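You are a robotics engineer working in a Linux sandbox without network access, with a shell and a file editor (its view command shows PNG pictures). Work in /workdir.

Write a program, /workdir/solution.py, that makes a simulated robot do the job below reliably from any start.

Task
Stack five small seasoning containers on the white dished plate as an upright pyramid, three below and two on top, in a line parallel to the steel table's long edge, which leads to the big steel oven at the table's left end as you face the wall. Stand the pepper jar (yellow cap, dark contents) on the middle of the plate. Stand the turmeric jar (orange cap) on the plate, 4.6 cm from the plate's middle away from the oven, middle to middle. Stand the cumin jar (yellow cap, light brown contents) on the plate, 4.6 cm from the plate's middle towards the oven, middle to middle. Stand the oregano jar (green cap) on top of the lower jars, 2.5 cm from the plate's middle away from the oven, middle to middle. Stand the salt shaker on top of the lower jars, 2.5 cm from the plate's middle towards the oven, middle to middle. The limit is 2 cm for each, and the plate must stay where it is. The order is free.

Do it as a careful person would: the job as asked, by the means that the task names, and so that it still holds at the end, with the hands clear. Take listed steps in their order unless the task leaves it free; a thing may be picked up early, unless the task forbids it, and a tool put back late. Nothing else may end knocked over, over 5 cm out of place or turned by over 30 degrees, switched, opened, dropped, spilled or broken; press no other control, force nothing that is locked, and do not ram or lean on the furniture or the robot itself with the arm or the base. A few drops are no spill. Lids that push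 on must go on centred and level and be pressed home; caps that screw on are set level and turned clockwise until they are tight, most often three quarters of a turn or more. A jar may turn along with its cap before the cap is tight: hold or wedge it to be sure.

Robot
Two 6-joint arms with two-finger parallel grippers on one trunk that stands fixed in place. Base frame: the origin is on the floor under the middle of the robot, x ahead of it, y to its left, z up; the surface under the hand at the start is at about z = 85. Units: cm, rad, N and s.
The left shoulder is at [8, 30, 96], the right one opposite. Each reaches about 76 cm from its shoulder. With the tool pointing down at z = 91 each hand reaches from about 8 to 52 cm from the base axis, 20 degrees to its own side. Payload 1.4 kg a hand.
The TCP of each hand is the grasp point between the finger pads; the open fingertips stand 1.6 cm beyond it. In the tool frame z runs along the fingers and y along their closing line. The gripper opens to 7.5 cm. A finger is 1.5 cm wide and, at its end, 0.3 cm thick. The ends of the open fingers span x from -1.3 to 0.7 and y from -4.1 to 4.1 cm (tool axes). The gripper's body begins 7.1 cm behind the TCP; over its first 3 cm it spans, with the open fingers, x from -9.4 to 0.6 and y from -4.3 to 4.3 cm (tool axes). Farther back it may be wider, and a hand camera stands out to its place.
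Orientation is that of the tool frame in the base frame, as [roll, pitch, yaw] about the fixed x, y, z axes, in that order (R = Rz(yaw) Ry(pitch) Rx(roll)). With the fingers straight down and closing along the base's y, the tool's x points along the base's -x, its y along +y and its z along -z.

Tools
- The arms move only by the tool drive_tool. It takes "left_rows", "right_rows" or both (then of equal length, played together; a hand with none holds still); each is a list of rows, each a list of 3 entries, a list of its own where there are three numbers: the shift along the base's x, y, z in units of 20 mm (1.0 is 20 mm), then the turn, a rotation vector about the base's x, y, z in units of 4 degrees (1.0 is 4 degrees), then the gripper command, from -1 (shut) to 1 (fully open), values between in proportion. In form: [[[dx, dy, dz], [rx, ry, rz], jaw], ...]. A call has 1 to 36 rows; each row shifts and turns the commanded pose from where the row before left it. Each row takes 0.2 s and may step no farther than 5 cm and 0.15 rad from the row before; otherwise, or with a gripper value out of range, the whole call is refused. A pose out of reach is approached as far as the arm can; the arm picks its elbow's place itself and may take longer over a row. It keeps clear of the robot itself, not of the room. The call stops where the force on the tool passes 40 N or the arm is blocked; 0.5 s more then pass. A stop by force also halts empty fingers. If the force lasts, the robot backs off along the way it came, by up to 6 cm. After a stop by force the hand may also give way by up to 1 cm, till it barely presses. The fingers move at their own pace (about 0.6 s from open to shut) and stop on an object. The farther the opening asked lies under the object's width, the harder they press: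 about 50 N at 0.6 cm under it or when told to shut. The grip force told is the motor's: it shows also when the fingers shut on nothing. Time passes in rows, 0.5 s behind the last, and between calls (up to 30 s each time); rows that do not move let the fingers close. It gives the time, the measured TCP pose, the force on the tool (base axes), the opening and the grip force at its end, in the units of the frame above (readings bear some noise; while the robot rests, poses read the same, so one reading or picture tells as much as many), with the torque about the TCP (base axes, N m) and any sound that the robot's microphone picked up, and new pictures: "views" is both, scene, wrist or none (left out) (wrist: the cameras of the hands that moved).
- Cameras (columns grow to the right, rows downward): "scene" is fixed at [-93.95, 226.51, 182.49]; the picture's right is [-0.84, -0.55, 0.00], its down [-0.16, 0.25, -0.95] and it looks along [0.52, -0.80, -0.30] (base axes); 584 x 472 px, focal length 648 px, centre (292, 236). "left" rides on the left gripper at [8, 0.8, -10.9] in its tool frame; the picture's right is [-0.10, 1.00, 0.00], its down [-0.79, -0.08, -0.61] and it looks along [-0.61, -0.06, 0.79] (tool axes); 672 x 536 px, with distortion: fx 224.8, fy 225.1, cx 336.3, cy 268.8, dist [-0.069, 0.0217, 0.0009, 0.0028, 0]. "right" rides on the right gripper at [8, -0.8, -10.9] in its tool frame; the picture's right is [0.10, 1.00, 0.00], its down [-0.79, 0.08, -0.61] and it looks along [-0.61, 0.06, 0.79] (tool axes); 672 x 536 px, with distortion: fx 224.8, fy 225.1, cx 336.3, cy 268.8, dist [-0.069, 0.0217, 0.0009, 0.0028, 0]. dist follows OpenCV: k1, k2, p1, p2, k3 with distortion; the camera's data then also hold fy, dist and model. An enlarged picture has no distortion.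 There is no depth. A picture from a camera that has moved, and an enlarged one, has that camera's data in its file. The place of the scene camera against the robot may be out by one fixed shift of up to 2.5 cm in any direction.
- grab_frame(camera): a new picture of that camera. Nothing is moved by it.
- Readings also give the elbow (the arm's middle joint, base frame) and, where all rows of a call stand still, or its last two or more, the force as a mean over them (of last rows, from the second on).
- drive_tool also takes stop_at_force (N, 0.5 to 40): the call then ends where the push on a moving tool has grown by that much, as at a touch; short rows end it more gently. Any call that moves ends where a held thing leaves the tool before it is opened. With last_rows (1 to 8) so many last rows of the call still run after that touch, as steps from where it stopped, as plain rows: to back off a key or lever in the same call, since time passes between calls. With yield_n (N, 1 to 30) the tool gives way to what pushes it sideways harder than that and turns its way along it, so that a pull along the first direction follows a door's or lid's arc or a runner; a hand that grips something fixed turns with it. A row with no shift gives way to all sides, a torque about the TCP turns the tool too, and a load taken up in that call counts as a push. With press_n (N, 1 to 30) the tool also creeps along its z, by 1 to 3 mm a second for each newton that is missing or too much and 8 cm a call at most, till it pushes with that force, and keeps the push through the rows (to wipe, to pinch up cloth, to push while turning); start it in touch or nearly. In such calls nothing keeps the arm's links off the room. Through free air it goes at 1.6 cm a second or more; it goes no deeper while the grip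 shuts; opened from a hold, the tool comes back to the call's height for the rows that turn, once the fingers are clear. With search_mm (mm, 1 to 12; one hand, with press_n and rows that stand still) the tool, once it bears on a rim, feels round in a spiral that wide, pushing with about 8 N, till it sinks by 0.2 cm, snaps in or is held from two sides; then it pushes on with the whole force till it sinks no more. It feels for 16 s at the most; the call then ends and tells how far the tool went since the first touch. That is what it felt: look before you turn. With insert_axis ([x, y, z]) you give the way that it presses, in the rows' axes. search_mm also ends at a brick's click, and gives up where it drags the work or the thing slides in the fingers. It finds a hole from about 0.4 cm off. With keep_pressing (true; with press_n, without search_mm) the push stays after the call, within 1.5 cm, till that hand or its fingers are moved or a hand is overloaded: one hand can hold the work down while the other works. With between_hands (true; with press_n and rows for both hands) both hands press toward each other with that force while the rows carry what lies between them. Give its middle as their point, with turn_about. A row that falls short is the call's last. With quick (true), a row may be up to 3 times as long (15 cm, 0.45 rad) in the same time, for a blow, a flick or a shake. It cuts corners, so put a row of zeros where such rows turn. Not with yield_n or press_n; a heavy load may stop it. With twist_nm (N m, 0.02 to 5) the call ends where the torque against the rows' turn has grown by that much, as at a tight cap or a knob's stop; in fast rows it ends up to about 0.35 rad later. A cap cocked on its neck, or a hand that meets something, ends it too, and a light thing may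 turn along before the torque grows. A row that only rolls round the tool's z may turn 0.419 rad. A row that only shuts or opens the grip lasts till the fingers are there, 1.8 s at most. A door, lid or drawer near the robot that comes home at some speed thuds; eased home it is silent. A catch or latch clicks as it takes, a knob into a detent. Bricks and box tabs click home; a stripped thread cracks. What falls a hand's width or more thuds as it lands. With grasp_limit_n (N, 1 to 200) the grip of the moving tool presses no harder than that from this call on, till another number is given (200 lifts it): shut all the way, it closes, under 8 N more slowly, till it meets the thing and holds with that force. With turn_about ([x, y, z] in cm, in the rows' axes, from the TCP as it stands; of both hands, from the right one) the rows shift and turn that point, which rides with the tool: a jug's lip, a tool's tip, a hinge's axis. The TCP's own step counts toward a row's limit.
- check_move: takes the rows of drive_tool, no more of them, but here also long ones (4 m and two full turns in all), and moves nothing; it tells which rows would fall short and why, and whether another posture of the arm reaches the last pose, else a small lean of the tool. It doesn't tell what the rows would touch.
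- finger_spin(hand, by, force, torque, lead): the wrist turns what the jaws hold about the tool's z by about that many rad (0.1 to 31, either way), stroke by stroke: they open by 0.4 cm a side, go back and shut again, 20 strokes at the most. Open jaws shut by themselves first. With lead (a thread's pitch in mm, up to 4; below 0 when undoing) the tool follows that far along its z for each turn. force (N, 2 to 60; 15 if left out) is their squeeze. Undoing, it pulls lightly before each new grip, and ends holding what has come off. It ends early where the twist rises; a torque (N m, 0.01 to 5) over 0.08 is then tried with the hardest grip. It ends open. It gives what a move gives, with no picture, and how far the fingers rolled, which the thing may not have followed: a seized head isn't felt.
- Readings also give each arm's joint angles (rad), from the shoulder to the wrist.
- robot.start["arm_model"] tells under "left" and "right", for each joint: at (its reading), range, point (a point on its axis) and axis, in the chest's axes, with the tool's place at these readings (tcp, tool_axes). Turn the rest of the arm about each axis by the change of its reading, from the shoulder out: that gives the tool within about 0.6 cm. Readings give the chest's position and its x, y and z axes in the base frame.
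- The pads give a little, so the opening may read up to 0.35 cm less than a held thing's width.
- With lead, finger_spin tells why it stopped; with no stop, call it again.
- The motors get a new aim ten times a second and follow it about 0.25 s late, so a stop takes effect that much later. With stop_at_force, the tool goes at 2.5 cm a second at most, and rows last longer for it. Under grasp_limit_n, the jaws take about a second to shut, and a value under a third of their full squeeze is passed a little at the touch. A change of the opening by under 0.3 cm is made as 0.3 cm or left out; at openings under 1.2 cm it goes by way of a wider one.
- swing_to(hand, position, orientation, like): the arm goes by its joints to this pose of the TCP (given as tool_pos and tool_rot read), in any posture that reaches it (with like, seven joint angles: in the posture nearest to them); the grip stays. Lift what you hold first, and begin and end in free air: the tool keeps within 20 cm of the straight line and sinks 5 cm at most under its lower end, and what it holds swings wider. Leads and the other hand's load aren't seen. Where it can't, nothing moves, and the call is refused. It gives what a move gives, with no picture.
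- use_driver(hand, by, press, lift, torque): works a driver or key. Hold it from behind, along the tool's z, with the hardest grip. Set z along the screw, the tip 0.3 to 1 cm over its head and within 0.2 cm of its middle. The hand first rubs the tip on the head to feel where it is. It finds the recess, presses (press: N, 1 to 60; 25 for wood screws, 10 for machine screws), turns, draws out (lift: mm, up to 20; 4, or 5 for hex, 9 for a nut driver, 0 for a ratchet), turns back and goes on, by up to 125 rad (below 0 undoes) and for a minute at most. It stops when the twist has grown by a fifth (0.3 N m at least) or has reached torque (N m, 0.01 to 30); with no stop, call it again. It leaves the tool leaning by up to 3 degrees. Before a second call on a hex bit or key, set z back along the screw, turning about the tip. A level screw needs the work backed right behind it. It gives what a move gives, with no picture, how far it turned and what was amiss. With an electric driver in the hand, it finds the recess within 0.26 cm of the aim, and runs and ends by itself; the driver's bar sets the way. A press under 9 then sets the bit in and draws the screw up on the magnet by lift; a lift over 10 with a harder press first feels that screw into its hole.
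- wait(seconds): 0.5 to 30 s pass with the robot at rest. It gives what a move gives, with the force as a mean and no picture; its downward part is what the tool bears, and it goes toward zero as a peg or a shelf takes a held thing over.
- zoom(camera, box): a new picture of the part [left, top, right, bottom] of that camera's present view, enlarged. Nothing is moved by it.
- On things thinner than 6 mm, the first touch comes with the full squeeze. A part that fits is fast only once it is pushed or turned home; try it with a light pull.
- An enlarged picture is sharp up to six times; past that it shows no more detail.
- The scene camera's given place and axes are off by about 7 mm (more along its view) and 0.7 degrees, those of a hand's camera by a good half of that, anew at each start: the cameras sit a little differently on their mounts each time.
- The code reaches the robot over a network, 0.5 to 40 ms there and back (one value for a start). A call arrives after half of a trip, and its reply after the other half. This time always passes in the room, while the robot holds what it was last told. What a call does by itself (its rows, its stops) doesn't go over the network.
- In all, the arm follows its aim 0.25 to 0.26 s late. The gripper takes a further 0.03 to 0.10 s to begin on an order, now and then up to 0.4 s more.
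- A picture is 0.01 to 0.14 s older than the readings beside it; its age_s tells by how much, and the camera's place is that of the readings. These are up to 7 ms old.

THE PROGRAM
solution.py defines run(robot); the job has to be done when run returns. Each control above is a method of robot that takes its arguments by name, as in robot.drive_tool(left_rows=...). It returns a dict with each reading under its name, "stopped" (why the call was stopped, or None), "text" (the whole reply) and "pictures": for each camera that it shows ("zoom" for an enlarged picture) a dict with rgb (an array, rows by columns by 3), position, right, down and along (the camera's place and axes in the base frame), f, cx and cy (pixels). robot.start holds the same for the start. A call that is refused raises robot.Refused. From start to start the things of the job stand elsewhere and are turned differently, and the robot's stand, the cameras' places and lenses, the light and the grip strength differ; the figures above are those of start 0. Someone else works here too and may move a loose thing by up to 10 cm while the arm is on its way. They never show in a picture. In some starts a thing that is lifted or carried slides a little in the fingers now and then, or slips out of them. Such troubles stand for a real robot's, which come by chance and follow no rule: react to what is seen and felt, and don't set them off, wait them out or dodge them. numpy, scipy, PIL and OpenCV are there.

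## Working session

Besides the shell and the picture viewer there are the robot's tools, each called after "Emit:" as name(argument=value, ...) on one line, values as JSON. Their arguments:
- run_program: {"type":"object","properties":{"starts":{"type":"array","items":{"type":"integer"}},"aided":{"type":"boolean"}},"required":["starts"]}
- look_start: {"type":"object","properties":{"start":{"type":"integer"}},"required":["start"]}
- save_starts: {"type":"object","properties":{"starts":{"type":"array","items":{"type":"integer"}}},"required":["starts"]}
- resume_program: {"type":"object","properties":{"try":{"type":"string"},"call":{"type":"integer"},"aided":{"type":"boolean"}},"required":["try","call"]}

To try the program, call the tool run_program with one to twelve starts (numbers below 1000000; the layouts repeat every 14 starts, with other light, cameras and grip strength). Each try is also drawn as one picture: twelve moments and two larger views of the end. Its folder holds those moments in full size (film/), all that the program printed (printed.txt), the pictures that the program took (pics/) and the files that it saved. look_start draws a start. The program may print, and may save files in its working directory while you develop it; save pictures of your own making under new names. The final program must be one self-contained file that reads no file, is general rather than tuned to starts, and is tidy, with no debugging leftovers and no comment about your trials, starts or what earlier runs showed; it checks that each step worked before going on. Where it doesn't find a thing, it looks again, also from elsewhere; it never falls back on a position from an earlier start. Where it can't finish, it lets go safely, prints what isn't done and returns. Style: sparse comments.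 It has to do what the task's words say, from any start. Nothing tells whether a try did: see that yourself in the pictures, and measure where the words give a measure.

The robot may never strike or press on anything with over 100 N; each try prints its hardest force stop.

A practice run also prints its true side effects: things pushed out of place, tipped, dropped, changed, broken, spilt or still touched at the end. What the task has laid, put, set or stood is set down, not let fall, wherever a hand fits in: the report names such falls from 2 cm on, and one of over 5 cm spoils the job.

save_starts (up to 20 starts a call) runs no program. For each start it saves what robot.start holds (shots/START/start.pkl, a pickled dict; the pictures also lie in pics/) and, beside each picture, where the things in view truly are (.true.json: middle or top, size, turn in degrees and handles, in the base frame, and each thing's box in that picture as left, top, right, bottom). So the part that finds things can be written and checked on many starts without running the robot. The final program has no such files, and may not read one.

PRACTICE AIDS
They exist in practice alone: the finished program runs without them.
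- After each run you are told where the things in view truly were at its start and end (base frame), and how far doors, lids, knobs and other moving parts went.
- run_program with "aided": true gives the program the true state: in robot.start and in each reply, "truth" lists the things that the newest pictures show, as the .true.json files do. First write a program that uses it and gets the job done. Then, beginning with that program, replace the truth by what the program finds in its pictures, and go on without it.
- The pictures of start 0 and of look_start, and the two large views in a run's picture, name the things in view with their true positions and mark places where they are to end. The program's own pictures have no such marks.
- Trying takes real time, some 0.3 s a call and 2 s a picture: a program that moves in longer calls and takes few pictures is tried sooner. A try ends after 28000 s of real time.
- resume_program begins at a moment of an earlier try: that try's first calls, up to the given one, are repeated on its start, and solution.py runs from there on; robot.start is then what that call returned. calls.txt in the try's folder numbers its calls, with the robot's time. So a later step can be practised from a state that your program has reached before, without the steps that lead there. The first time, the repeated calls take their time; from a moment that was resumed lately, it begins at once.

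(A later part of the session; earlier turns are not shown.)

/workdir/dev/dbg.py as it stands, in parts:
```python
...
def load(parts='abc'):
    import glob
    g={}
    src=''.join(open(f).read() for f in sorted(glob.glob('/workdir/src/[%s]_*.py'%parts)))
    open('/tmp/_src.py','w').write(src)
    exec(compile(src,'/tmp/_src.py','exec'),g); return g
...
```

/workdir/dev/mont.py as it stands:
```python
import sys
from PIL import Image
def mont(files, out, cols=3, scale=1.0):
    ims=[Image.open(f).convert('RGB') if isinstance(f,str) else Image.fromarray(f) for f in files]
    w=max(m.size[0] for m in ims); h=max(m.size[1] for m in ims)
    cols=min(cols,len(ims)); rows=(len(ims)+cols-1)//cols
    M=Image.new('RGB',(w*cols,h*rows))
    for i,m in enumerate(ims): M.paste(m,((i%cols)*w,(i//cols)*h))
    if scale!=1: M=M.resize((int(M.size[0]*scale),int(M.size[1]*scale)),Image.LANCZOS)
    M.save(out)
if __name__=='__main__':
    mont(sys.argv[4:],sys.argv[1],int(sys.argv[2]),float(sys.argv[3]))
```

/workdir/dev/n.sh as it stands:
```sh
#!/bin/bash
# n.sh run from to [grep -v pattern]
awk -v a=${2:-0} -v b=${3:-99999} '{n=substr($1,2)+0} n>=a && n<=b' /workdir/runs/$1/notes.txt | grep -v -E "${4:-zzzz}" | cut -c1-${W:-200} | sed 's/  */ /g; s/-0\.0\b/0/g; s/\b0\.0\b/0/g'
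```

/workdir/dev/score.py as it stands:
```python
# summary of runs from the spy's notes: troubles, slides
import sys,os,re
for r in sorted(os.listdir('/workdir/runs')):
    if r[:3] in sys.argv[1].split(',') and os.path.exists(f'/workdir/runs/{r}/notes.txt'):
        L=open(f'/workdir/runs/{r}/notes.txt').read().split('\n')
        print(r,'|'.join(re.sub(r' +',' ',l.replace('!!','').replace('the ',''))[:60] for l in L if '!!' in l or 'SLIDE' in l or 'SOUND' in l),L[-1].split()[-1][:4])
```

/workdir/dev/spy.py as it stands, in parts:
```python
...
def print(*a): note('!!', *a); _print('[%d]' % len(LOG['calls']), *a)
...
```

Emit:
run_program(starts=[126,127,128,129,130,131,132,133,134,135,136,137], aided=true)

```text
start 126: the program ran to its end; ended at 263 s after 198 calls; force stops 0; side effects: none; picture: runs/016_start126/film.png
truly, at the start (base frame, cm): spice jar middle [44.0, 4.5, 90.0], turned -90.0 degrees; side plate middle [53.3, 25.6, 86.0], turned -90.0 degrees; spice jar middle [59.0, -4.0, 90.0], turned 7.0 degrees; spice jar middle [62.8, 40.6, 90.0], turned -97.0 degrees; spice jar middle [51.2, 8.2, 90.0], turned -87.0 degrees; steel table top top [56.6, 45.0, 85.0], turned -90.0 degrees; salt shaker middle [42.5, 43.3, 89.4], turned 77.0 degrees; lid middle [51.2, 8.2, 94.4], turned -87.0 degrees; lid middle [62.8, 40.6, 94.4], turned -97.0 degrees; lid middle [44.0, 4.5, 94.4], turned -90.0 degrees; dial middle [68.0, 22.5, 89.8], turned to 0.0 degrees (shut 0.0, open 355.0); kitchen timer middle [68.0, 22.5, 86.7], turned -90.0 degrees; box lid middle [67.6, 33.0, 72.0], turned -90.0 degrees; lid middle [59.0, -4.0, 94.4], turned 7.0 degrees; box lid middle [67.6, -11.0, 72.0], turned -90.0 degrees
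truly, at the end (base frame, cm): spice jar middle [53.5, 25.7, 90.6], turned -72.0 degrees; side plate middle [53.3, 25.6, 86.0], turned -90.0 degrees; spice jar middle [53.4, 20.8, 90.6], turned 79.0 degrees; spice jar middle [53.7, 30.5, 90.6], turned -162.0 degrees; spice jar middle [53.6, 23.2, 101.0], turned -69.0 degrees; steel table top top [56.6, 45.0, 85.0], turned -90.0 degrees; salt shaker middle [53.7, 28.3, 100.4], turned 1.0 degrees; lid middle [53.6, 23.2, 105.4], turned -69.0 degrees; lid middle [53.7, 30.5, 95.1], turned -162.0 degrees; lid middle [53.5, 25.7, 95.1], turned -72.0 degrees; lid middle [53.4, 20.8, 95.1], turned 79.0 degrees; dial middle [68.0, 22.5, 89.8], turned to 0.0 degrees (shut 0.0, open 355.0); kitchen timer middle [68.0, 22.5, 86.7], turned -90.0 degrees
truly, parts that move: dial turns from 0 (shut) to 355 (open) degrees: 0 at the start, 0 to 0 on the way, 0 at the end
[198] The pyramid stands.

start 127: the program ran to its end; ended at 275 s after 204 calls; force stops 0; side effects: none; picture: runs/016_start127/film.png
truly, at the start (base frame, cm): spice jar middle [42.6, -8.6, 90.0], turned -92.0 degrees; side plate middle [58.7, 16.8, 86.0], turned -90.0 degrees; spice jar middle [48.5, -26.8, 90.0], turned 177.0 degrees; spice jar middle [70.3, 41.2, 90.0], turned -2.0 degrees; spice jar middle [50.4, -4.8, 90.0], turned -14.0 degrees; salt shaker middle [46.2, 30.7, 89.4], turned 96.0 degrees; lid middle [48.5, -26.8, 94.4], turned 177.0 degrees; lid middle [42.6, -8.6, 94.4], turned -92.0 degrees; lid middle [50.4, -4.8, 94.4], turned -14.0 degrees; lid middle [70.3, 41.2, 94.4], turned -2.0 degrees; box lid middle [72.6, 33.0, 72.0], turned -90.0 degrees; dial middle [73.0, 13.1, 89.8], turned to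 0.0 degrees (shut 0.0, open 355.0); kitchen timer middle [73.0, 13.1, 86.7], turned -90.0 degrees
truly, at the end (base frame, cm): spice jar middle [58.9, 16.8, 90.6], turned -68.0 degrees; side plate middle [58.7, 16.8, 86.0], turned -90.0 degrees; spice jar middle [59.1, 12.3, 90.6], turned -110.0 degrees; spice jar middle [59.0, 21.6, 90.6], turned -80.0 degrees; spice jar middle [58.9, 14.6, 101.0], turned 3.0 degrees; steel table top top [61.6, 45.0, 85.0], turned -90.0 degrees; salt shaker middle [59.0, 19.2, 100.4], turned 30.0 degrees; lid middle [59.0, 21.6, 95.1], turned -80.0 degrees; lid middle [58.9, 14.6, 105.4], turned 3.0 degrees; lid middle [58.9, 16.8, 95.1], turned -68.0 degrees; lid middle [59.1, 12.3, 95.1], turned -110.0 degrees
truly, parts that move: dial turns from 0 (shut) to 355 (open) degrees: 0 at the start, 0 to 0 on the way, 0 at the end
[204] The pyramid stands.

start 128: the program ran to its end; ended at 287 s after 212 calls; force stops 0; side effects: none; picture: runs/016_start128/film.png
truly, at the start (base frame, cm): spice jar middle [49.6, -10.8, 90.0], turned 1.0 degrees; side plate middle [50.2, 7.3, 86.0], turned -90.0 degrees; spice jar middle [55.7, -22.3, 90.0], turned 95.0 degrees; spice jar middle [59.4, 22.1, 90.0], turned -174.0 degrees; spice jar middle [69.9, -2.0, 90.0], turned 5.0 degrees; salt shaker middle [60.0, 31.7, 89.4], turned -161.0 degrees; lid middle [55.7, -22.3, 94.4], turned 95.0 degrees; lid middle [59.4, 22.1, 94.4], turned -174.0 degrees; lid middle [49.6, -10.8, 94.4], turned 1.0 degrees; dial middle [73.0, 8.6, 89.8], turned to 0.0 degrees (shut 0.0, open 355.0); kitchen timer middle [73.0, 8.6, 86.7], turned -90.0 degrees; lid middle [69.9, -2.0, 94.4], turned 5.0 degrees
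truly, at the end (base frame, cm): spice jar middle [50.3, 7.7, 90.6], turned 16.0 degrees; side plate middle [50.2, 7.3, 86.0], turned -90.0 degrees; spice jar middle [50.1, 2.9, 90.6], turned 161.0 degrees; spice jar middle [50.2, 12.3, 90.6], turned 115.0 degrees; spice jar middle [50.2, 5.1, 101.0], turned 22.0 degrees; steel table top top [61.6, 45.0, 85.0], turned -90.0 degrees; salt shaker middle [50.3, 10.4, 100.4], turned 118.0 degrees; lid middle [50.2, 12.3, 95.1], turned 115.0 degrees; lid middle [50.2, 5.1, 105.4], turned 22.0 degrees; lid middle [50.3, 7.7, 95.1], turned 16.0 degrees; lid middle [50.1, 2.9, 95.1], turned 161.0 degrees
truly, parts that move: dial turns from 0 (shut) to 355 (open) degrees: 0 at the start, 0 to 0 on the way, 0 at the end
[212] The pyramid stands.

start 129: the program ran to its end; ended at 282 s after 204 calls; force stops 0; side effects: none; picture: runs/016_start129/film.png
truly, at the start (base frame, cm): spice jar middle [50.9, -10.1, 90.0], turned 176.0 degrees; side plate middle [53.5, 10.0, 86.0], turned -90.0 degrees; spice jar middle [51.2, -29.1, 90.0], turned -89.0 degrees; spice jar middle [62.5, 24.9, 90.0], turned -176.0 degrees; spice jar middle [62.1, -15.5, 90.0], turned 157.0 degrees; salt shaker middle [59.2, 33.6, 89.4], turned -98.0 degrees; lid middle [51.2, -29.1, 94.4], turned -89.0 degrees; lid middle [62.5, 24.9, 94.4], turned -176.0 degrees; lid middle [50.9, -10.1, 94.4], turned 176.0 degrees; lid middle [62.1, -15.5, 94.4], turned 157.0 degrees; box lid middle [77.6, 38.0, 72.0], turned -90.0 degrees
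truly, at the end (base frame, cm): spice jar middle [53.5, 10.0, 90.6], turned -174.0 degrees; side plate middle [53.5, 10.0, 86.0], turned -90.0 degrees; spice jar middle [53.6, 5.3, 90.6], turned -11.0 degrees; spice jar middle [53.4, 14.7, 90.6], turned 100.0 degrees; spice jar middle [53.7, 7.7, 101.0], turned -180.0 degrees; steel table top top [66.6, 50.0, 85.0], turned -90.0 degrees; salt shaker middle [53.6, 12.7, 100.4], turned -159.0 degrees; lid middle [53.4, 14.7, 95.1], turned 100.0 degrees; lid middle [53.7, 7.7, 105.4], turned -180.0 degrees; lid middle [53.5, 10.0, 95.1], turned -174.0 degrees; lid middle [53.6, 5.3, 95.1], turned -11.0 degrees
truly, parts that move: dial turns from 0 (shut) to 355 (open) degrees: 0 at the start, 0 to 0 on the way, 0 at the end
[204] The pyramid stands.

start 130: the program ran to its end; ended at 385 s after 257 calls; force stops 0; side effects: salt shaker tipped; salt shaker was dropped, not set down; salt shaker was let fall 5 cm into its place; picture: runs/016_start130/film.png
truly, at the start (base frame, cm): spice jar middle [50.1, -23.4, 90.0], turned -7.0 degrees; side plate middle [66.5, 3.7, 86.0], turned -90.0 degrees; spice jar middle [61.0, -23.0, 90.0], turned -90.0 degrees; spice jar middle [65.0, 21.5, 90.0], turned -91.0 degrees; spice jar middle [70.1, -18.1, 90.0], turned -180.0 degrees; steel table top top [51.6, 45.0, 85.0], turned -90.0 degrees; salt shaker middle [67.7, 30.3, 89.4], turned 15.0 degrees; lid middle [65.0, 21.5, 94.4], turned -91.0 degrees; lid middle [61.0, -23.0, 94.4], turned -90.0 degrees; lid middle [70.1, -18.1, 94.4], turned -180.0 degrees
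truly, at the end (base frame, cm): spice jar middle [66.4, 3.7, 90.6], turned 19.0 degrees; side plate middle [66.5, 3.7, 86.0], turned -90.0 degrees; spice jar middle [66.5, -1.1, 90.6], turned -37.0 degrees; spice jar middle [66.7, 8.5, 90.6], turned -151.0 degrees; spice jar middle [67.0, 1.0, 101.0], turned -162.0 degrees; steel table top top [51.6, 45.0, 85.0], turned -90.0 degrees; salt shaker middle [71.5, 33.2, 86.9], turned -28.0 degrees; lid middle [66.7, 8.5, 95.1], turned -151.0 degrees
truly, parts that move: dial turns from 0 (shut) to 355 (open) degrees: 0 at the start, 0 to 0 on the way, 0 at the end
[103] the cumin has to be taken anew
[219] the salt slipped out
[257] Stopped, not found: salt. Not in place: salt

start 131: the program ran to its end; ended at 279 s after 207 calls; force stops 0; side effects: none; picture: runs/016_start131/film.png
truly, at the start (base frame, cm): spice jar middle [56.1, -17.0, 90.0], turned -97.0 degrees; side plate middle [57.5, 3.0, 86.0], turned -90.0 degrees; spice jar middle [57.5, -23.0, 90.0], turned -90.0 degrees; spice jar middle [65.3, 28.3, 90.0], turned -179.0 degrees; spice jar middle [74.9, -11.1, 90.0], turned -163.0 degrees; salt shaker middle [59.3, 26.9, 89.4], turned 178.0 degrees; lid middle [57.5, -23.0, 94.4], turned -90.0 degrees; lid middle [56.1, -17.0, 94.4], turned -97.0 degrees; lid middle [65.3, 28.3, 94.4], turned -179.0 degrees; lid middle [74.9, -11.1, 94.4], turned -163.0 degrees
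truly, at the end (base frame, cm): spice jar middle [57.4, 3.0, 90.6], turned -31.0 degrees; side plate middle [57.5, 3.0, 86.0], turned -90.0 degrees; spice jar middle [57.5, -1.9, 90.6], turned -30.0 degrees; spice jar middle [57.4, 7.8, 90.6], turned 109.0 degrees; spice jar middle [57.7, 0.4, 101.0], turned -151.0 degrees; steel table top top [71.6, 45.0, 85.0], turned -90.0 degrees; salt shaker middle [57.4, 5.5, 100.4], turned 136.0 degrees; lid middle [57.4, 7.8, 95.1], turned 109.0 degrees; lid middle [57.7, 0.4, 105.4], turned -151.0 degrees; lid middle [57.4, 3.0, 95.1], turned -31.0 degrees
truly, parts that move: dial turns from 0 (shut) to 355 (open) degrees: 0 at the start, 0 to 0 on the way, 0 at the end
[207] The pyramid stands.

start 132: the program ran to its end; ended at 271 s after 202 calls; force stops 0; side effects: none; picture: runs/016_start132/film.png
truly, at the start (base frame, cm): spice jar middle [51.4, -22.4, 90.0], turned -90.0 degrees; side plate middle [56.6, 1.5, 86.0], turned -90.0 degrees; spice jar middle [64.0, -38.2, 90.0], turned 94.0 degrees; spice jar middle [49.9, 17.5, 90.0], turned -88.0 degrees; spice jar middle [67.3, -26.9, 90.0], turned -79.0 degrees; salt shaker middle [57.2, 26.5, 89.4], turned -19.0 degrees; lid middle [51.4, -22.4, 94.4], turned -90.0 degrees; lid middle [49.9, 17.5, 94.4], turned -88.0 degrees; lid middle [64.0, -38.2, 94.4], turned 94.0 degrees; lid middle [67.3, -26.9, 94.4], turned -79.0 degrees
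truly, at the end (base frame, cm): spice jar middle [56.6, 1.6, 90.6], turned -72.0 degrees; side plate middle [56.6, 1.5, 86.0], turned -90.0 degrees; spice jar middle [56.5, -3.1, 90.6], turned 172.0 degrees; spice jar middle [56.5, 6.4, 90.6], turned -142.0 degrees; spice jar middle [56.7, -0.9, 101.0], turned -47.0 degrees; steel table top top [61.6, 40.0, 85.0], turned -90.0 degrees; salt shaker middle [56.6, 3.8, 100.4], turned -67.0 degrees; lid middle [56.5, 6.4, 95.1], turned -142.0 degrees; lid middle [56.7, -0.9, 105.4], turned -47.0 degrees; lid middle [56.5, -3.1, 95.1], turned 172.0 degrees; lid middle [56.6, 1.6, 95.1], turned -72.0 degrees
truly, parts that move: dial turns from 0 (shut) to 355 (open) degrees: 0 at the start, 0 to 0 on the way, 0 at the end
[202] The pyramid stands.

start 133: the program ran to its end; ended at 279 s after 216 calls; force stops 0; side effects: none; picture: runs/016_start133/film.png
truly, at the start (base frame, cm): spice jar middle [41.6, -14.7, 90.0], turned -89.0 degrees; side plate middle [44.7, 13.6, 86.0], turned -90.0 degrees; spice jar middle [53.5, -9.0, 90.0], turned -3.0 degrees; spice jar middle [63.6, 29.4, 90.0], turned -91.0 degrees; spice jar middle [63.3, 6.9, 90.0], turned 5.0 degrees; steel table top top [56.6, 45.0, 85.0], turned -90.0 degrees; salt shaker middle [46.7, 38.6, 89.4], turned 22.0 degrees; lid middle [41.6, -14.7, 94.4], turned -89.0 degrees; lid middle [63.6, 29.4, 94.4], turned -91.0 degrees; lid middle [53.5, -9.0, 94.4], turned -3.0 degrees; dial middle [68.0, 16.2, 89.8], turned to 0.0 degrees (shut 0.0, open 355.0); kitchen timer middle [68.0, 16.2, 86.7], turned -90.0 degrees; box lid middle [67.6, 33.0, 72.0], turned -90.0 degrees; lid middle [63.3, 6.9, 94.4], turned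 5.0 degrees; box lid middle [67.6, -11.0, 72.0], turned -90.0 degrees
truly, at the end (base frame, cm): spice jar middle [44.7, 13.1, 90.6], turned -65.0 degrees; side plate middle [44.7, 13.6, 86.0], turned -90.0 degrees; spice jar middle [44.6, 8.4, 90.6], turned 51.0 degrees; spice jar middle [44.9, 17.8, 90.6], turned -163.0 degrees; spice jar middle [45.0, 10.6, 101.0], turned 22.0 degrees; steel table top top [56.6, 45.0, 85.0], turned -90.0 degrees; salt shaker middle [44.7, 15.6, 100.4], turned -61.0 degrees; lid middle [44.9, 17.8, 95.1], turned -163.0 degrees; lid middle [45.0, 10.6, 105.4], turned 22.0 degrees; lid middle [44.7, 13.1, 95.1], turned -65.0 degrees; lid middle [44.6, 8.4, 95.1], turned 51.0 degrees; dial middle [68.0, 16.2, 89.8], turned to 0.0 degrees (shut 0.0, open 355.0)
truly, parts that move: dial turns from 0 (shut) to 355 (open) degrees: 0 at the start, 0 to 0 on the way, 0 at the end
[216] The pyramid stands.

start 134: the program ran to its end; ended at 261 s after 197 calls; force stops 0; side effects: none; picture: runs/016_start134/film.png
truly, at the start (base frame, cm): spice jar middle [43.6, -38.0, 90.0], turned 94.0 degrees; side plate middle [51.2, -17.3, 86.0], turned -90.0 degrees; spice jar middle [53.8, -42.3, 90.0], turned 93.0 degrees; spice jar middle [53.5, 8.2, 90.0], turned 92.0 degrees; spice jar middle [66.5, -31.4, 90.0], turned -144.0 degrees; salt shaker middle [47.8, 1.4, 89.4], turned -90.0 degrees; lid middle [53.5, 8.2, 94.4], turned 92.0 degrees; lid middle [43.6, -38.0, 94.4], turned 94.0 degrees; lid middle [53.8, -42.3, 94.4], turned 93.0 degrees
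truly, at the end (base frame, cm): spice jar middle [51.4, -17.2, 90.6], turned 118.0 degrees; side plate middle [51.2, -17.3, 86.0], turned -90.0 degrees; spice jar middle [51.6, -21.9, 90.6], turned 171.0 degrees; spice jar middle [51.6, -12.6, 90.6], turned 86.0 degrees; spice jar middle [51.5, -19.7, 101.0], turned -132.0 degrees; steel table top top [56.6, 40.0, 85.0], turned -90.0 degrees; salt shaker middle [51.5, -14.9, 100.4], turned -126.0 degrees; lid middle [51.5, -19.7, 105.4], turned -132.0 degrees; lid middle [51.6, -21.9, 95.1], turned 171.0 degrees; lid middle [51.4, -17.2, 95.1], turned 118.0 degrees; lid middle [51.6, -12.6, 95.1], turned 86.0 degrees; dial middle [68.0, -18.5, 89.8], turned to 0.0 degrees (shut 0.0, open 355.0); kitchen timer middle [68.0, -18.5, 86.7], turned -90.0 degrees
truly, parts that move: dial turns from 0 (shut) to 355 (open) degrees: 0 at the start, 0 to 0 on the way, 0 at the end
[197] The pyramid stands.

start 135: the program ran to its end; ended at 282 s after 208 calls; force stops 0; side effects: none; picture: runs/016_start135/film.png
truly, at the start (base frame, cm): spice jar middle [54.0, -8.8, 90.0], turned -90.0 degrees; side plate middle [59.1, 7.8, 86.0], turned -90.0 degrees; spice jar middle [63.3, -29.7, 90.0], turned -90.0 degrees; spice jar middle [61.3, 30.2, 90.0], turned -96.0 degrees; spice jar middle [66.5, -16.7, 90.0], turned -16.0 degrees; steel table top top [66.6, 45.0, 85.0], turned -90.0 degrees; salt shaker middle [48.4, 35.4, 89.4], turned -82.0 degrees; lid middle [63.3, -29.7, 94.4], turned -90.0 degrees; lid middle [54.0, -8.8, 94.4], turned -90.0 degrees; lid middle [66.5, -16.7, 94.4], turned -16.0 degrees; lid middle [61.3, 30.2, 94.4], turned -96.0 degrees
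truly, at the end (base frame, cm): spice jar middle [59.2, 7.9, 90.6], turned -71.0 degrees; side plate middle [59.1, 7.8, 86.0], turned -90.0 degrees; spice jar middle [59.3, 3.2, 90.6], turned -24.0 degrees; spice jar middle [59.3, 12.9, 90.6], turned -173.0 degrees; spice jar middle [59.4, 5.7, 101.0], turned 2.0 degrees; steel table top top [66.6, 45.0, 85.0], turned -90.0 degrees; salt shaker middle [59.3, 10.5, 100.4], turned -155.0 degrees; lid middle [59.3, 12.9, 95.1], turned -173.0 degrees; lid middle [59.4, 5.7, 105.4], turned 2.0 degrees; lid middle [59.2, 7.9, 95.1], turned -71.0 degrees
truly, parts that move: dial turns from 0 (shut) to 355 (open) degrees: 0 at the start, 0 to 0 on the way, 0 at the end
[208] The pyramid stands.

start 136: the program ran to its end; ended at 290 s after 219 calls; force stops 0; side effects: none; picture: runs/016_start136/film.png
truly, at the start (base frame, cm): spice jar middle [53.8, -34.6, 90.0], turned 179.0 degrees; side plate middle [59.7, -8.5, 86.0], turned -90.0 degrees; spice jar middle [66.5, -49.4, 90.0], turned 90.0 degrees; spice jar middle [69.3, 5.2, 90.0], turned 91.0 degrees; spice jar middle [76.9, -28.3, 90.0], turned 24.0 degrees; salt shaker middle [47.6, 10.0, 89.4], turned 97.0 degrees; lid middle [53.8, -34.6, 94.4], turned 179.0 degrees; lid middle [69.3, 5.2, 94.4], turned 91.0 degrees; lid middle [66.5, -49.4, 94.4], turned 90.0 degrees; box lid middle [77.6, 33.0, 72.0], turned -90.0 degrees
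truly, at the end (base frame, cm): spice jar middle [59.7, -8.2, 90.6], turned -157.0 degrees; side plate middle [59.7, -8.5, 86.0], turned -90.0 degrees; spice jar middle [59.9, -13.0, 90.6], turned 174.0 degrees; spice jar middle [59.7, -3.4, 90.6], turned 44.0 degrees; spice jar middle [59.9, -11.1, 101.0], turned 41.0 degrees; steel table top top [66.6, 45.0, 85.0], turned -90.0 degrees; salt shaker middle [59.8, -5.7, 100.4], turned 55.0 degrees; lid middle [59.9, -11.1, 105.4], turned 41.0 degrees; lid middle [59.9, -13.0, 95.1], turned 174.0 degrees; lid middle [59.7, -8.2, 95.1], turned -157.0 degrees
truly, parts that move: dial turns from 0 (shut) to 355 (open) degrees: 0 at the start, 0 to 0 on the way, 0 at the end
[219] The pyramid stands.

start 137: the program ran to its end; ended at 306 s after 229 calls; force stops 0; side effects: none; picture: runs/016_start137/film.png
truly, at the start (base frame, cm): spice jar middle [57.7, -31.8, 90.0], turned 175.0 degrees; side plate middle [51.8, -15.6, 86.0], turned -90.0 degrees; spice jar middle [65.2, -38.5, 90.0], turned -93.0 degrees; spice jar middle [60.0, 3.1, 90.0], turned -90.0 degrees; spice jar middle [67.4, -28.6, 90.0], turned 27.0 degrees; steel table top top [61.6, 40.0, 85.0], turned -90.0 degrees; salt shaker middle [43.2, 9.2, 89.4], turned -180.0 degrees; lid middle [57.7, -31.8, 94.4], turned 175.0 degrees; lid middle [65.2, -38.5, 94.4], turned -93.0 degrees; lid middle [67.4, -28.6, 94.4], turned 27.0 degrees; lid middle [60.0, 3.1, 94.4], turned -90.0 degrees; dial middle [73.0, -17.7, 89.8], turned to 0.0 degrees (shut 0.0, open 355.0); kitchen timer middle [73.0, -17.7, 86.7], turned -90.0 degrees; box lid middle [72.6, 28.0, 72.0], turned -90.0 degrees; box lid middle [72.6,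 -16.0, 72.0], turned -90.0 degrees
truly, at the end (base frame, cm): spice jar middle [51.9, -15.5, 90.6], turned -167.0 degrees; side plate middle [51.8, -15.6, 86.0], turned -90.0 degrees; spice jar middle [51.8, -20.1, 90.6], turned -15.0 degrees; spice jar middle [51.9, -10.6, 90.6], turned -125.0 degrees; spice jar middle [51.8, -18.1, 101.0], turned 37.0 degrees; steel table top top [61.6, 40.0, 85.0], turned -90.0 degrees; salt shaker middle [51.8, -12.9, 100.4], turned 127.0 degrees; lid middle [51.8, -18.1, 105.4], turned 37.0 degrees; lid middle [51.8, -20.1, 95.1], turned -15.0 degrees; lid middle [51.9, -15.5, 95.1], turned -167.0 degrees; lid middle [51.9, -10.6, 95.1], turned -125.0 degrees
truly, parts that move: dial turns from 0 (shut) to 355 (open) degrees: 0 at the start, 0 to 0 on the way, 0 at the end
[170] the salt has to be taken anew
[229] The pyramid stands.
```

```bash
cd /workdir && python dev/score.py 016; W=190 dev/n.sh 016_start130 188 226
```

```text
016_start126 [174 231s] SLIDE salt [-0.4 -0.2 -0.5]|[198 262s] The pyramid stands. 21.5
016_start127 [204 275s] The pyramid stands. 22.5
016_start128 [35 53s] SLIDE pepper [-1. -0.3 -4.4]|[147 207s] SLIDE oregano [-0.8 -0.3 -1.6]|[212 287s] The pyramid stands. 22.9
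016_start129 [29 46s] SLIDE pepper [-0.8 -0.3 -1.5]|[32 51s] SLIDE pepper [-0.7 -0.4 -2.4]|[204 282s] The pyramid stands. 20.4
016_start130 [103 149s] cumin has to be taken anew|[219 297s] salt slipped out|[257 385s] Stopped, not found: salt. Not in place: salt 48.0
016_start131 [186 259s] SLIDE salt [-0.3 0.3 -0.7]|[207 279s] The pyramid stands. 24.8
016_start132 [202 271s] The pyramid stands. 22.8
016_start133 [216 279s] The pyramid stands. 23.1
016_start134 [197 260s] The pyramid stands. 21.9
016_start135 [208 281s] The pyramid stands. 22.9
016_start136 [60 90s] SLIDE turmeric [-0.6 0.2 0. ]|[219 289s] The pyramid stands. 24.8
016_start137 [170 232s] salt has to be taken anew|[229 306s] The pyramid stands. 24.6
[188 254s] obs 85 l z pep 0.9 0,1.1,0 | cum 1.0 -0.2,1.1,0 | tur 1.0 0,1.2,0 | ore* 1.0 0,1.2,0 t1/1 | tim 1.0 -0.1,1.4,0 | pla 1.0 0,1.1,0
[189 256s] drive r 3 [ 66.54 2.04 106.38 75.75 29.94] w 3.83 F [1.1, 1.4, 0] 
[190 256s] obs 86 r cum 0.9 -0.2,1.1,0 | ore* 0.8 0,1.2,-0.1 t1/1 | sal 0.8 -0.4,1.4,-0.1 t1/0 | tim 1.0 -0.1,1.4,0
[191 256s] obs 87 l z pep 0.9 0,1.2,0 | cum 1.0 -0.2,1.1,0 | tur 1.0 0,1.2,0 | ore* 0.9 -0.1,1.2,0 t1/1 | tim 1.0 -0.1,1.4,0 | pla 1.0 0,1.1,0
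[192 258s] drive r 5 [ 66.68 2.15 105.67 76.52 29.96] w 3.83 F [6.3, 3.0, 1.8] 
[193 258s] obs 88 r cum 0.9 -0.2,1.1,0 | ore* 0.8 0,1.2,-0.1 t1/1 | sal 0.8 -0.4,1.3,-0.1 t1/0
[194 258s] obs 89 l z pep 0.8 0,1.2,0 | cum 1.0 -0.2,1.1,0 | tur 1.0 0,1.2,0 | ore* 1.0 -0.1,1.3,0 t0/1 | tim 1.0 -0.1,1.4,0 | pla 1.0 0,1.1,0
[194 258s] >> release (oregano,95.89)
[194 258s] widest (right,[ 66.71 2.14 105.65 76.48 30.03],oregano,3.83,(0.9,1.4,2.,2.8)) -> 6.63
[195 260s] drive r 2 [ 66.67 2.25 105.62 76.45 30.07] w 6.62 F [-0.1, -0.8, -0.1] 
[195 260s] >> withdraw (right)
[196 263s] drive r 11 [ 63.61 0.33 109.85 78.11 29.89] w 6.62 F [-1.9, -1.2, -1.3] 
[197 264s] drive r 3 [ 61.12 -1. 111.09 77.04 30.34] w 6.62 F [5.8, 3.3, 1.5] 
[198 266s] drive r 2 [ 61.11 -0.94 111.05 77.03 30.34] w 7.5 F [0.8, 0.6, -0.2] 
[199 266s] obs 90 r cum 0.9 -0.2,1.1,0 | ore 0.8 0.1,1.2,-0.1 | sal 0.9 -0.5,1.3,-0.1
[200 266s] obs 91 l z pep 0.8 0,1.2,0 | cum 1.0 -0.2,1.1,0 | tur 1.0 0,1.2,0 | ore 0.9 0,1.2,-0.1 t1/0 | tim 1.0 -0.1,1.4,0 | pla 1.0 0,1.2,0
[200 266s] >> withdraw (left)
[201 267s] drive l 2 [ 36.01 38.3 111.64 56.49 -29.92] w 7.45 F [1.1, -0.7, -1.3] 
[201 267s] >> withdraw (right)
[202 268s] drive r 2 [ 61.07 -1.04 111.15 77.11 30.24] w 7.5 F [0.3, 0.1, -0.2] 
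[202 268s] route (right,[ 36. -38. 111. 56. 30.]) -> [[ 36. -38. 111. 56. 30.]]
[203 273s] drive r 25 [ 36.01 -38.58 111.2 55.57 29.66] w 7.5 F [-0.4, 3.2, -2.5] 
[203 273s] transfer (salt,[67.21 31.6 84.94],[66.45 7.46 95.89]) -> (0.96,left,7.4,3.3,67.,0.)
[203 273s] >> pick (salt,(0.96,left,7.4,3.3,67.,0.))
[203 273s] route (left,[ 60.43 31.69 102.6 67. 0. ]) -> [[ 60.43 31.69 102.6 67. 0. ]]
[204 277s] drive l 15 [ 60.18 31.58 102.35 66.85 0.05] w 7.45 F [-8.8, 1.2, -2.8] 
[205 277s] obs 92 l pep 1.0 0,1.2,0 | cum 1.0 -0.2,1.1,0 | ore 0.9 0.1,1.2,-0.1 t1/0 | sal 1.0 -0.3,1.1,-0.1 | tim 1.0 -0.1,1.4,0
[205 277s] widest (left,[67.06 31.48 92.34 67. 0. ],salt,3.3,(1.6,2.2,3.2)) -> 6.5
[206 278s] drive l 2 [ 60.26 31.69 102.6 67.04 0.27] w 6.45 F [-3.8, 1.0, -1.0] 
[207 281s] drive l 11 [63.12 31.38 95.24 66.4 -0.14] w 6.45 F [-4.4, 0.2, 0.5] 
[208 281s] obs 93 l pep 1.0 0,1.2,0 | cum 0.9 -0.2,1.1,0 | ore 0.8 0,1.2,-0.1 t1/0 | sal 0.8 -0.2,1.2,-0.1 t1/0 | tim 1.0 -0.1,1.4,0
[209 284s] drive l 11 [67.33 31.45 92.68 67.21 0.12] w 6.45 F [-6.4, 0, 0.5] 
[210 284s] obs 94 l cum 0.7 -0.2,1.1,0 | ore 0.5 0.1,1.2,-0.1 t1/0 | sal 0.8 -0.3,1.1,-0.1 | tim 0.9 -0.1,1.4,0
[211 285s] drive l 2 [67.51 31.41 92.94 68.2 -0.19] w 6.45 F [2.1, -0.8, 1.3] 
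[212 286s] drive l 3 [66.89 31.48 91.85 66.43 0.02] w 6.45 F [-1.4, -0.4, 0.5] 
[213 287s] drive l 3 [66.75 31.37 91.74 65.92 -0.15] w 6.45 F [-3.7, 0.4, -0.3] 
[214 288s] drive l 3 [67.06 31.44 92.15 66.85 0.33] w 6.45 F [-7.8, 0.2, -0.7] 
[215 290s] drive l 2 [67.1 31.46 92.27 67.03 0.34] w 3.27 F [-3.2, 0.7, -0.4] 
[216 292s] drive l 6 [66.8 31.45 93.22 65.01 0.41] w 3.27 F [0.9, -0.1, -3.8] 
[217 294s] drive l 4 [67.31 31.51 94.66 67.41 0.37] w 3.27 F [4.7, 0.4, -2.8] 
[217 294s] >> place (salt,,(pepper,cumin),1.)
[218 294s] obs 95 l cum 0.7 -0.2,1.1,0 | ore 0.6 0.1,1.1,-0.1 t1/0 | sal* 0.8 -0.4,1.2,0 t3/0 | tim 1.0 -0.1,1.4,0
[218 294s] delivery (salt,[66.46 7.43 95.89]) -> (0.91,1.5,-12.)
[218 294s] route (left,[ 66.16 9.3 105.31 65.77 -12. ],salt) -> [[ 70.45 18.6 94.47 65.96 -8.69] [ 68.02 14.13 105.31 66.14 -8.06] [ 66.16 9.3 105.31 65.77 -12. ]]
[219 297s] drive l 17 [69.15 25.08 96.22 69.06 -4.11] w 0 F [0.9, 0.3, 0.6] stopped in row 9 (left hand): the held thing left the tool; the commanded pose is now the measured one 
[219 297s] !! the salt slipped out
[219 297s] >> withdraw (left)
[220 300s] drive l 9 [ 69.13 25.08 102.24 68.9 -4.1 ] w 0 F [-6.7, 0.4, -4.1] 
[221 301s] drive l 2 [ 69.14 25.11 102.41 69.03 -4.13] w 7.5 F [2.5, 0, -2.0] 
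[221 301s] >> withdraw (right)
[222 302s] drive r 2 [ 36.04 -38.62 111.24 55.5 29.36] w 7.5 F [0.2, 0, 0] 
[222 302s] route (left,[ 36. 38. 111. 56. -30.]) -> [[ 36. 38. 111. 56. -30.]]
[223 307s] drive l 20 [ 35.95 38.08 111.87 56.85 -29.87] w 7.5 F [0, -1.3, -2.3] 
[224 307s] sweep salt 1 ([69.5 12. 85. ],0.35)
[224 307s] obs 96 l pep 0.7 0,1.2,0 | cum 0.9 -0.2,1.1,0 | tur 0.9 0,1.2,0 | ore 0.7 0.1,1.1,-0.1 t1/0 | sal 0 -1.6,-8.2,2.5 t0/93 | tim 1.0 | pla 1.0 -0.1,1.2,0
[225 307s] sweep salt 2 ([70. 32. 85.],0.44)
[225 307s] obs 97 r pep 1.0 0,1.2,0 | cum 1.0 -0.2,1.1,0 | tur 0.8 0,1.2,0 | ore 0.9 0,1.2,-0.1 t1/0 | sal 0 -1.6,-8.2,2.5 t0/93 | tim 1.0 | pla 1.0 -0.1,1.2,0
[225 307s] route (left,[ 35. 36. 112. 40. 5.]) -> [[ 35. 36. 112. 40. 5.]]
[226 312s] drive l 14 [ 35.18 36.07 111.8 39.69 4.69] w 7.5 F [-3.5, -0.6, -4.2] 
```

View /workdir/runs/016_start130/film.png

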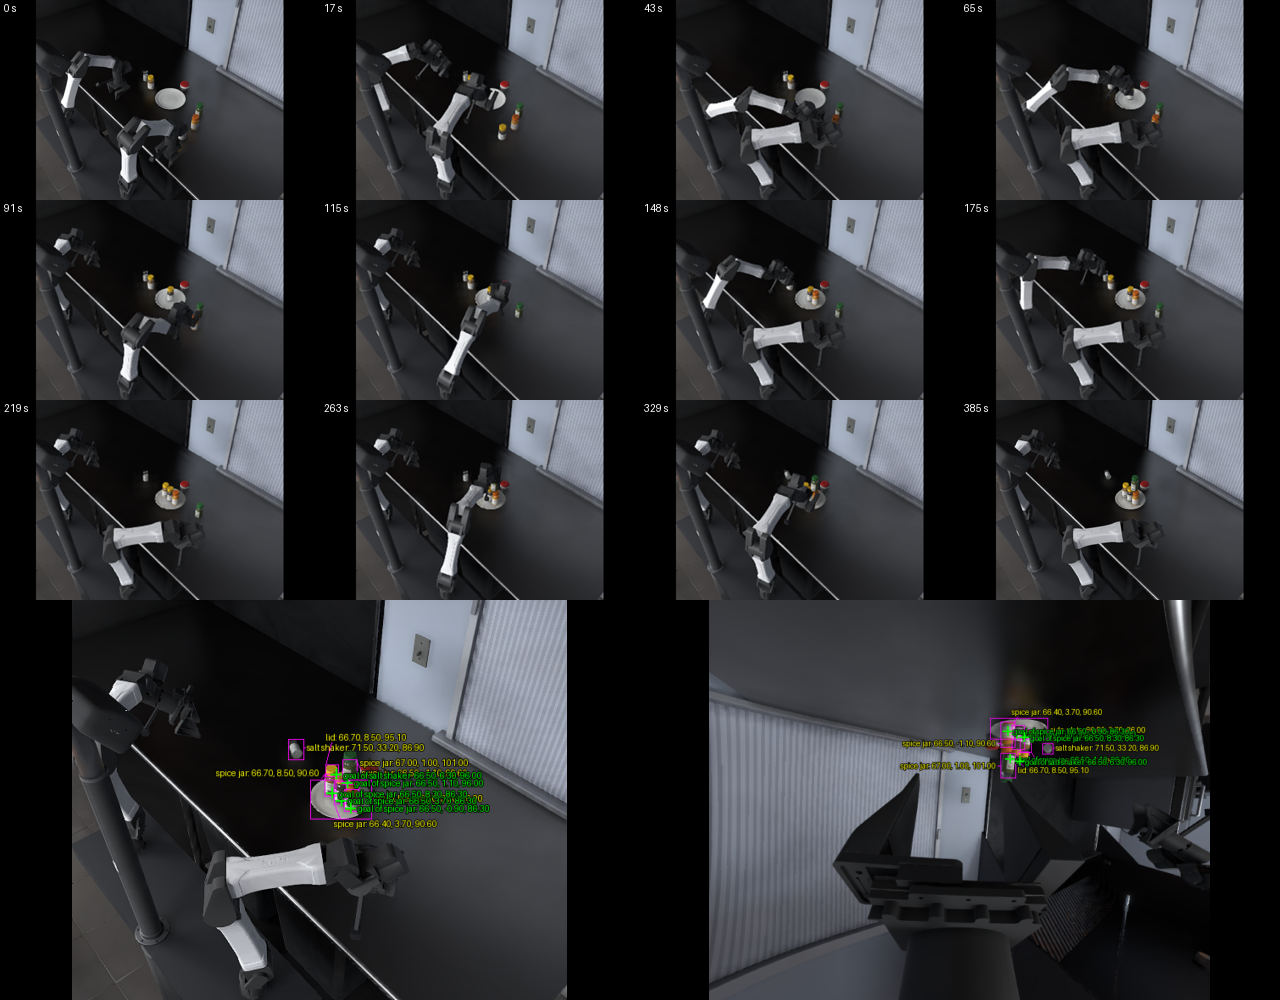

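```bash
cd /workdir && for r in runs/01[456]_*; do echo -n "$(basename $r) L$(( ${r##*start} % 14 )): "; grep '>> pick' $r/notes.txt | sed -E 's/.*pick \(([a-z]{3})[a-z]*,\(([-0-9.]*),([lr])[a-z]*,([0-9.]*),[0-9.]*,([0-9]*).*/\1:\3\4p\5/' | tr '\n' ' '; grep -c 'slipped' $r/notes.txt; done | grep -E '[79]\.4p'; grep -H 'slipped\|SLIDE' runs/*/notes.txt | grep -v '^runs/00' | cut -c6-90
```

```text
014_start102 L4: pep:l5.2p59 tur:r9.4p75 cum:l5.2p63 cum:l5.2p59 ore:r9.4p75 ore:r9.4p75 sal:l7.4p67 1
014_start103 L5: pep:r5.2p51 tur:r5.2p55 cum:l5.2p43 ore:r9.4p75 0
014_start108 L10: pep:r5.2p51 tur:r5.2p59 cum:l5.2p59 ore:r9.4p75 sal:r7.4p63 0
014_start110 L12: pep:l5.2p51 tur:r9.4p75 cum:l5.2p47 ore:l5.2p59 sal:l4.2p47 sal:l4.2p51 0
015_start103 L5: pep:r5.2p51 tur:r5.2p55 cum:l9.4p59 ore:r9.4p75 sal:l4.2p55 0
015_start113 L1: pep:l5.2p51 tur:r9.4p75 cum:l5.2p55 ore:l5.2p51 sal:l4.2p55 0
015_start116 L4: pep:r9.4p71 tur:r9.4p75 cum:l5.2p63 ore:r9.4p75 sal:l7.4p71 0
015_start117 L5: pep:r5.2p51 tur:r5.2p55 cum:l9.4p59 ore:r9.4p75 sal:l4.2p55 0
015_start122 L10: pep:r5.2p47 tur:r5.2p55 cum:l9.4p71 ore:r9.4p75 sal:r7.4p67 0
016_start126 L0: pep:l5.2p51 tur:l9.4p47 cum:l9.4p47 ore:l5.2p51 sal:l4.2p51 0
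016_start127 L1: pep:l5.2p51 tur:r9.4p75 cum:l5.2p55 ore:l5.2p51 sal:l4.2p55 0
016_start130 L4: pep:l5.2p59 tur:r9.4p75 cum:l5.2p63 cum:l5.2p63 ore:r9.4p75 sal:l7.4p67 1
016_start131 L5: pep:r5.2p51 tur:r5.2p55 cum:l9.4p59 ore:r9.4p75 sal:l4.2p55 0
016_start136 L10: pep:r5.2p47 tur:r5.2p59 cum:l9.4p71 ore:r9.4p75 sal:r7.4p63 0
014_start102/notes.txt:[192 280s] !! the oregano slipped out
015_start115/notes.txt:[60 89s] SLIDE turmeric [-0.6 -0.   0. ]
015_start120/notes.txt:[64 98s] SLIDE turmeric [ 0.   0.  -0.6]
016_start126/notes.txt:[174 231s] SLIDE salt [-0.4 -0.2 -0.5]
016_start128/notes.txt:[35 53s] SLIDE pepper [-1.  -0.3 -4.4]
016_start128/notes.txt:[147 207s] SLIDE oregano [-0.8 -0.3 -1.6]
016_start129/notes.txt:[29 46s] SLIDE pepper [-0.8 -0.3 -1.5]
016_start129/notes.txt:[32 51s] SLIDE pepper [-0.7 -0.4 -2.4]
016_start130/notes.txt:[219 297s] !! the salt slipped out
016_start131/notes.txt:[186 259s] SLIDE salt [-0.3  0.3 -0.7]
016_start136/notes.txt:[60 90s] SLIDE turmeric [-0.6  0.2  0. ]
```

```bash
cd /workdir && cat dev/t13.py; cat dev/dbg.py; cat dev/layouts.py | head -30; python - <<'E'
import pickle
L=pickle.load(open('runs/016_start130/log.pkl','rb'))
for i in (215,216,218):
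    n,kw,r=L['calls'][i]
    print(n,{k:(len(v) if isinstance(v,list) else v) for k,v in kw.items()}, r['left_tool_pos'], r['left_tool_rot'])
print(L['calls'][218][2]['text'][:900])
for i in (217,218,219,223,224,226,228):
    r=L['calls'][i][2]
    print(i,[(t['name'],t['centre'],t['tilt']) for t in r.get('truth',[]) if 'salt' in t['name']])
E
```

```text
import sys; sys.path.insert(0,'/workdir/dev')
from dbg import *
from layouts import layout
for s in range(14):
    st=pickle.load(open(f'shots/{s}/start.pkl','rb')); W=World(st); P=Planner(W)
    for k,v in layout(s).items(): getattr(W,k).put(np.r_[v,85.])
    def setarm(a,stance): a.read=pose_of(stance)
    park=lambda a:mirrored(PARK,a)
    out=[]; t0=time.time()
    for name,dy,z in (('pepper',0,.62),('turmeric',-4.8,.62),('cumin',4.8,.62),('oregano',-2.6,10.92),('salt',2.6,10.92)):
        for a in W.arms: setarm(a,park(a))
        t=getattr(W,name); goal=W.plate.foot+[0,dy,z]
        G=P.transfer(t,t.foot,goal); a=G.arm; g=gripping(t.foot+UP*G.height,G.pitch,G.heading)
        try:
            w1=P.widest(a,g,t,G.width,(1.6,2.2,3.2)); p1=P.route(a,hovering(g)); setarm(a,g); a.width=G.width
            t.put(t.foot,holder=a); setarm(a,shifted(g,up=2.2)); h2=P.delivery(t,goal)[1]; e=standing(t,goal,h2)
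            p2=P.route(a,shifted(e,up=3 if z<2 else 2.2,along_y=1.8*np.sign(dy)),t)
            w2=P.widest(a,e,t,G.width,(0.9,1.4,2.0,2.8))
            out.append('%s %s%s %.1f p%d %d>%d z%s'%(name[:3],a.hand[0],'B' if G.height<6 else 'C',G.rating,G.pitch,G.heading,h2,','.join('%.0f'%x for x in np.unique(np.round(p2[:,2]-85-G.height)))))
        except Trouble as x: out.append('%s %s %.2f %s'%(name[:3],a.hand[0],G.rating,x))
        t.put(goal); a.width=7.5
    print(s,' | '.join(out),round(time.time()-t0,1))
import sys, pickle, json, time
sys.path.insert(0,'/workdir/dev')
from mont import mont
def load(parts='abc'):
    import glob
    g={}
    src=''.join(open(f).read() for f in sorted(glob.glob('/workdir/src/[%s]_*.py'%parts)))
    open('/tmp/_src.py','w').write(src)
    exec(compile(src,'/tmp/_src.py','exec'),g); return g
globals().update(load('abcdefg'))
np.set_printoptions(precision=2, suppress=True, linewidth=170)
def truth_of(start):
    th = {}
    for c in ['scene', 'left', 'right']:
        for t in json.load(open(f'/workdir/shots/{start%14}/pics/000_{c}.true.json'))['things']:
            if 'centre' in t: th[(t['name'], tuple(t['centre']))] = t
    return list(th.values())
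def overlay(W,view,k=2,crop=None,gamma=0.7):
    im=cv2.resize((255*np.clip(view.rgb/255,0,1)**gamma).astype(np.uint8),None,fx=k,fy=k,interpolation=cv2.INTER_CUBIC)
    for t in W.in_view(view):
        for pts,n,*_ in t.outlines(view):
            for u in view.project(pts): cv2.circle(im,tuple(np.int32(((u+.5)*k-.5)*4)),4,(255,0,255) if not t.misses else (0,255,255),-1,cv2.LINE_AA,2)
    if crop: im=im[crop[1]*k:crop[3]*k,crop[0]*k:crop[2]*k]
    return im
def err(W,truth):
    out=[]
    for t in W.things:
        if not t.known: out.append(t.name[:3]+' ?'); continue
        nm={'salt':'salt shaker','plate':'side plate','timer':'kitchen timer'}.get(t.name,'spice jar')
        c=[np.array(x['centre'][:2])-t.foot[:2] for x in truth if x['name']==nm]
        out.append(t.name[:3]+(' %5.2f %5.2f'%tuple(-min(c,key=np.linalg.norm)) if c else ' -'))
    return ' | '.join(out)
import glob, os
from PIL import Image
def pictures(run):
    out=[]
    for f in sorted(glob.glob(run+'/pics/*.png')):
        n,cam=os.path.basename(f)[:-4].split('_')
        d=json.load(open(f[:-4]+'.json')); d['file']=f; out.append((int(n),cam,d))
    return out
def rgb(d): return {**d,'rgb':np.array(Image.open(d['file']).convert('RGB'))}
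def start_of(s): return pickle.load(open(f'/workdir/shots/{s}/start.pkl','rb'))
def errl(W,s):
    from layouts import layout
    L=layout(s); out=[]
    for t in W.things:
        if not t.known: out.append(t.name[:3]+' ?'); continue
        c=[np.array(L[k])-t.foot[:2] for k in (('pepper','cumin') if t.colour=='yellow' else (t.name,)) if k in L]
        out.append(t.name[:3]+('!' if t.misses else ' ')+('%5.2f %5.2f'%tuple(-min(c,key=np.linalg.norm)) if c else ' -'))
    return ' | '.join(out)
class Run:
        s.path=path if path.startswith('/') else '/workdir/runs/'+path; s.log=pickle.load(open(s.path+'/log.pkl','rb')); P=pictures(s.path)
        s.start=dict(s.log['start']); s.start['pictures']={c:{**s.start['pictures'][c],'rgb':rgb(d)['rgb']} for n,c,d in P if n==0 and c in s.start['pictures']}
        s.files=[d['file'] for n,c,d in P if n>0]
        s.pics=[p for _,_,r in s.log['calls'] for p in r['pictures'].values()]
    def picture(s,k): return {**s.pics[k],'rgb':np.array(Image.open(s.files[k]).convert('RGB'))}
    def at(s,i):
        o=s.log['obs'][i]; W=World(s.start); arms={a.hand:a for a in W.arms}
        n=min(len(W.state),len(o['state'])); W.state[:n]=o['state'][:n]; W.cov[:n,:n]=o['cov'][:n,:n]
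        for t,(name,ax,h,k,m) in zip(W.things,o['things']):
            t.name,t.rest_axis,t.holder,t.known,t.misses=name,ax,arms.get(h),k,m; setattr(W,name,t)
        for k,t in enumerate(W.things):
            if t.holder:
                j=i
                while s.log['obs'][j-1]['things'][k][2]: j-=1
                st=s.log['obs'][j]['state'][t.index]; t.as_taken=(st[:3],turn(st[3:])@s.log['obs'][j]['things'][k][1])
        for a,(p,c) in zip(W.arms,o['arms']): a.pictured_at,a.camera_shift=p,c
        v=arms[o['hand']].view_of(s.picture(o['number'])); v.readings=o['readings']; v.truth=o['truth']; W.recall(v)
        return W,v
def brief(r): return ' '.join('%s %.2f'%(t.name[:3],x) for t,x in r.items())
import json
def layout(s):
    T={}
    for k in (s%14,s%14+14,s%14+28):
        try:
            for c in ['scene','left','right']:
                for t in json.load(open(f'/workdir/shots/{k}/pics/000_{c}.true.json'))['things']:
                    if 'centre' in t: T[(t['name'],tuple(t['centre']))]=t
        except FileNotFoundError: pass
    jars=[t['centre'][:2] for t in T.values() if t['name']=='spice jar']
    out=dict(zip(('pepper','turmeric','cumin','oregano'),jars))
    for t in T.values():
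        k={'salt shaker':'salt','side plate':'plate','kitchen timer':'timer'}.get(t['name'])
        if k: out[k]=t['centre'][:2]
    return out
drive_tool {'left_rows': 6} [67.31, 30.41, 93.89] [-2.983, 1.143, -3.007]
drive_tool {'left_rows': 4} [67.79, 30.46, 95.34] [-2.977, 1.185, -3.002]
drive_tool {'left_rows': 17} [69.54, 23.93, 97.09] [-2.963, 1.218, -3.068]
time_s: 297.4
left_tool_pos: [69.54, 23.93, 97.09]
left_tool_rot: [-2.963, 1.218, -3.068]
left_ft_force: [0.9, 0.3, 0.6]
left_torque: [0.0, 0.0, -0.02]
left_width: 0.0
left_finger_force: 13.5
left_joint angles: [0.084, 0.677, 0.0, 1.421, -0.18, 1.539, 0.054]
left_elbow: [24.52, 28.51, 116.6]
right_tool_pos: [35.62, -39.12, 110.83]
right_tool_rot: [3.091, 0.934, -2.704]
right_ft_force: [-0.2, 0.3, -0.2]
right_torque: [0.03, -0.01, -0.01]
right_width: 7.5
right_finger_force: 0.1
right_joint angles: [-0.62, -0.175, 0.0, 1.637, 1.147, 0.761, -0.85]
right_elbow: [3.9, -28.5, 122.02]
left joints allow a turn about the tool's z of: [2.094, -1.92]
chest position: [0.01, -0.02, 96.0]
chest axes: [[1.0, 0.0, 0.0], [0.0, 1.0, 0.0], [0.0, 0.0, 1.0]]
stopped in row 9 (left hand): the held thing left the tool; the commanded pose is now the measured one
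217 [('salt shaker', [67.9, 30.4, 91.7], 0)]
218 [('salt shaker', [71.5, 33.2, 86.9], 93)]
219 [('salt shaker', [71.5, 33.2, 86.9], 93)]
223 [('salt shaker', [71.5, 33.2, 86.9], 93)]
224 [('salt shaker', [71.5, 33.2, 86.9], 93)]
226 [('salt shaker', [71.5, 33.2, 86.9], 93)]
228 [('salt shaker', [71.5, 33.2, 86.9], 93)]
```

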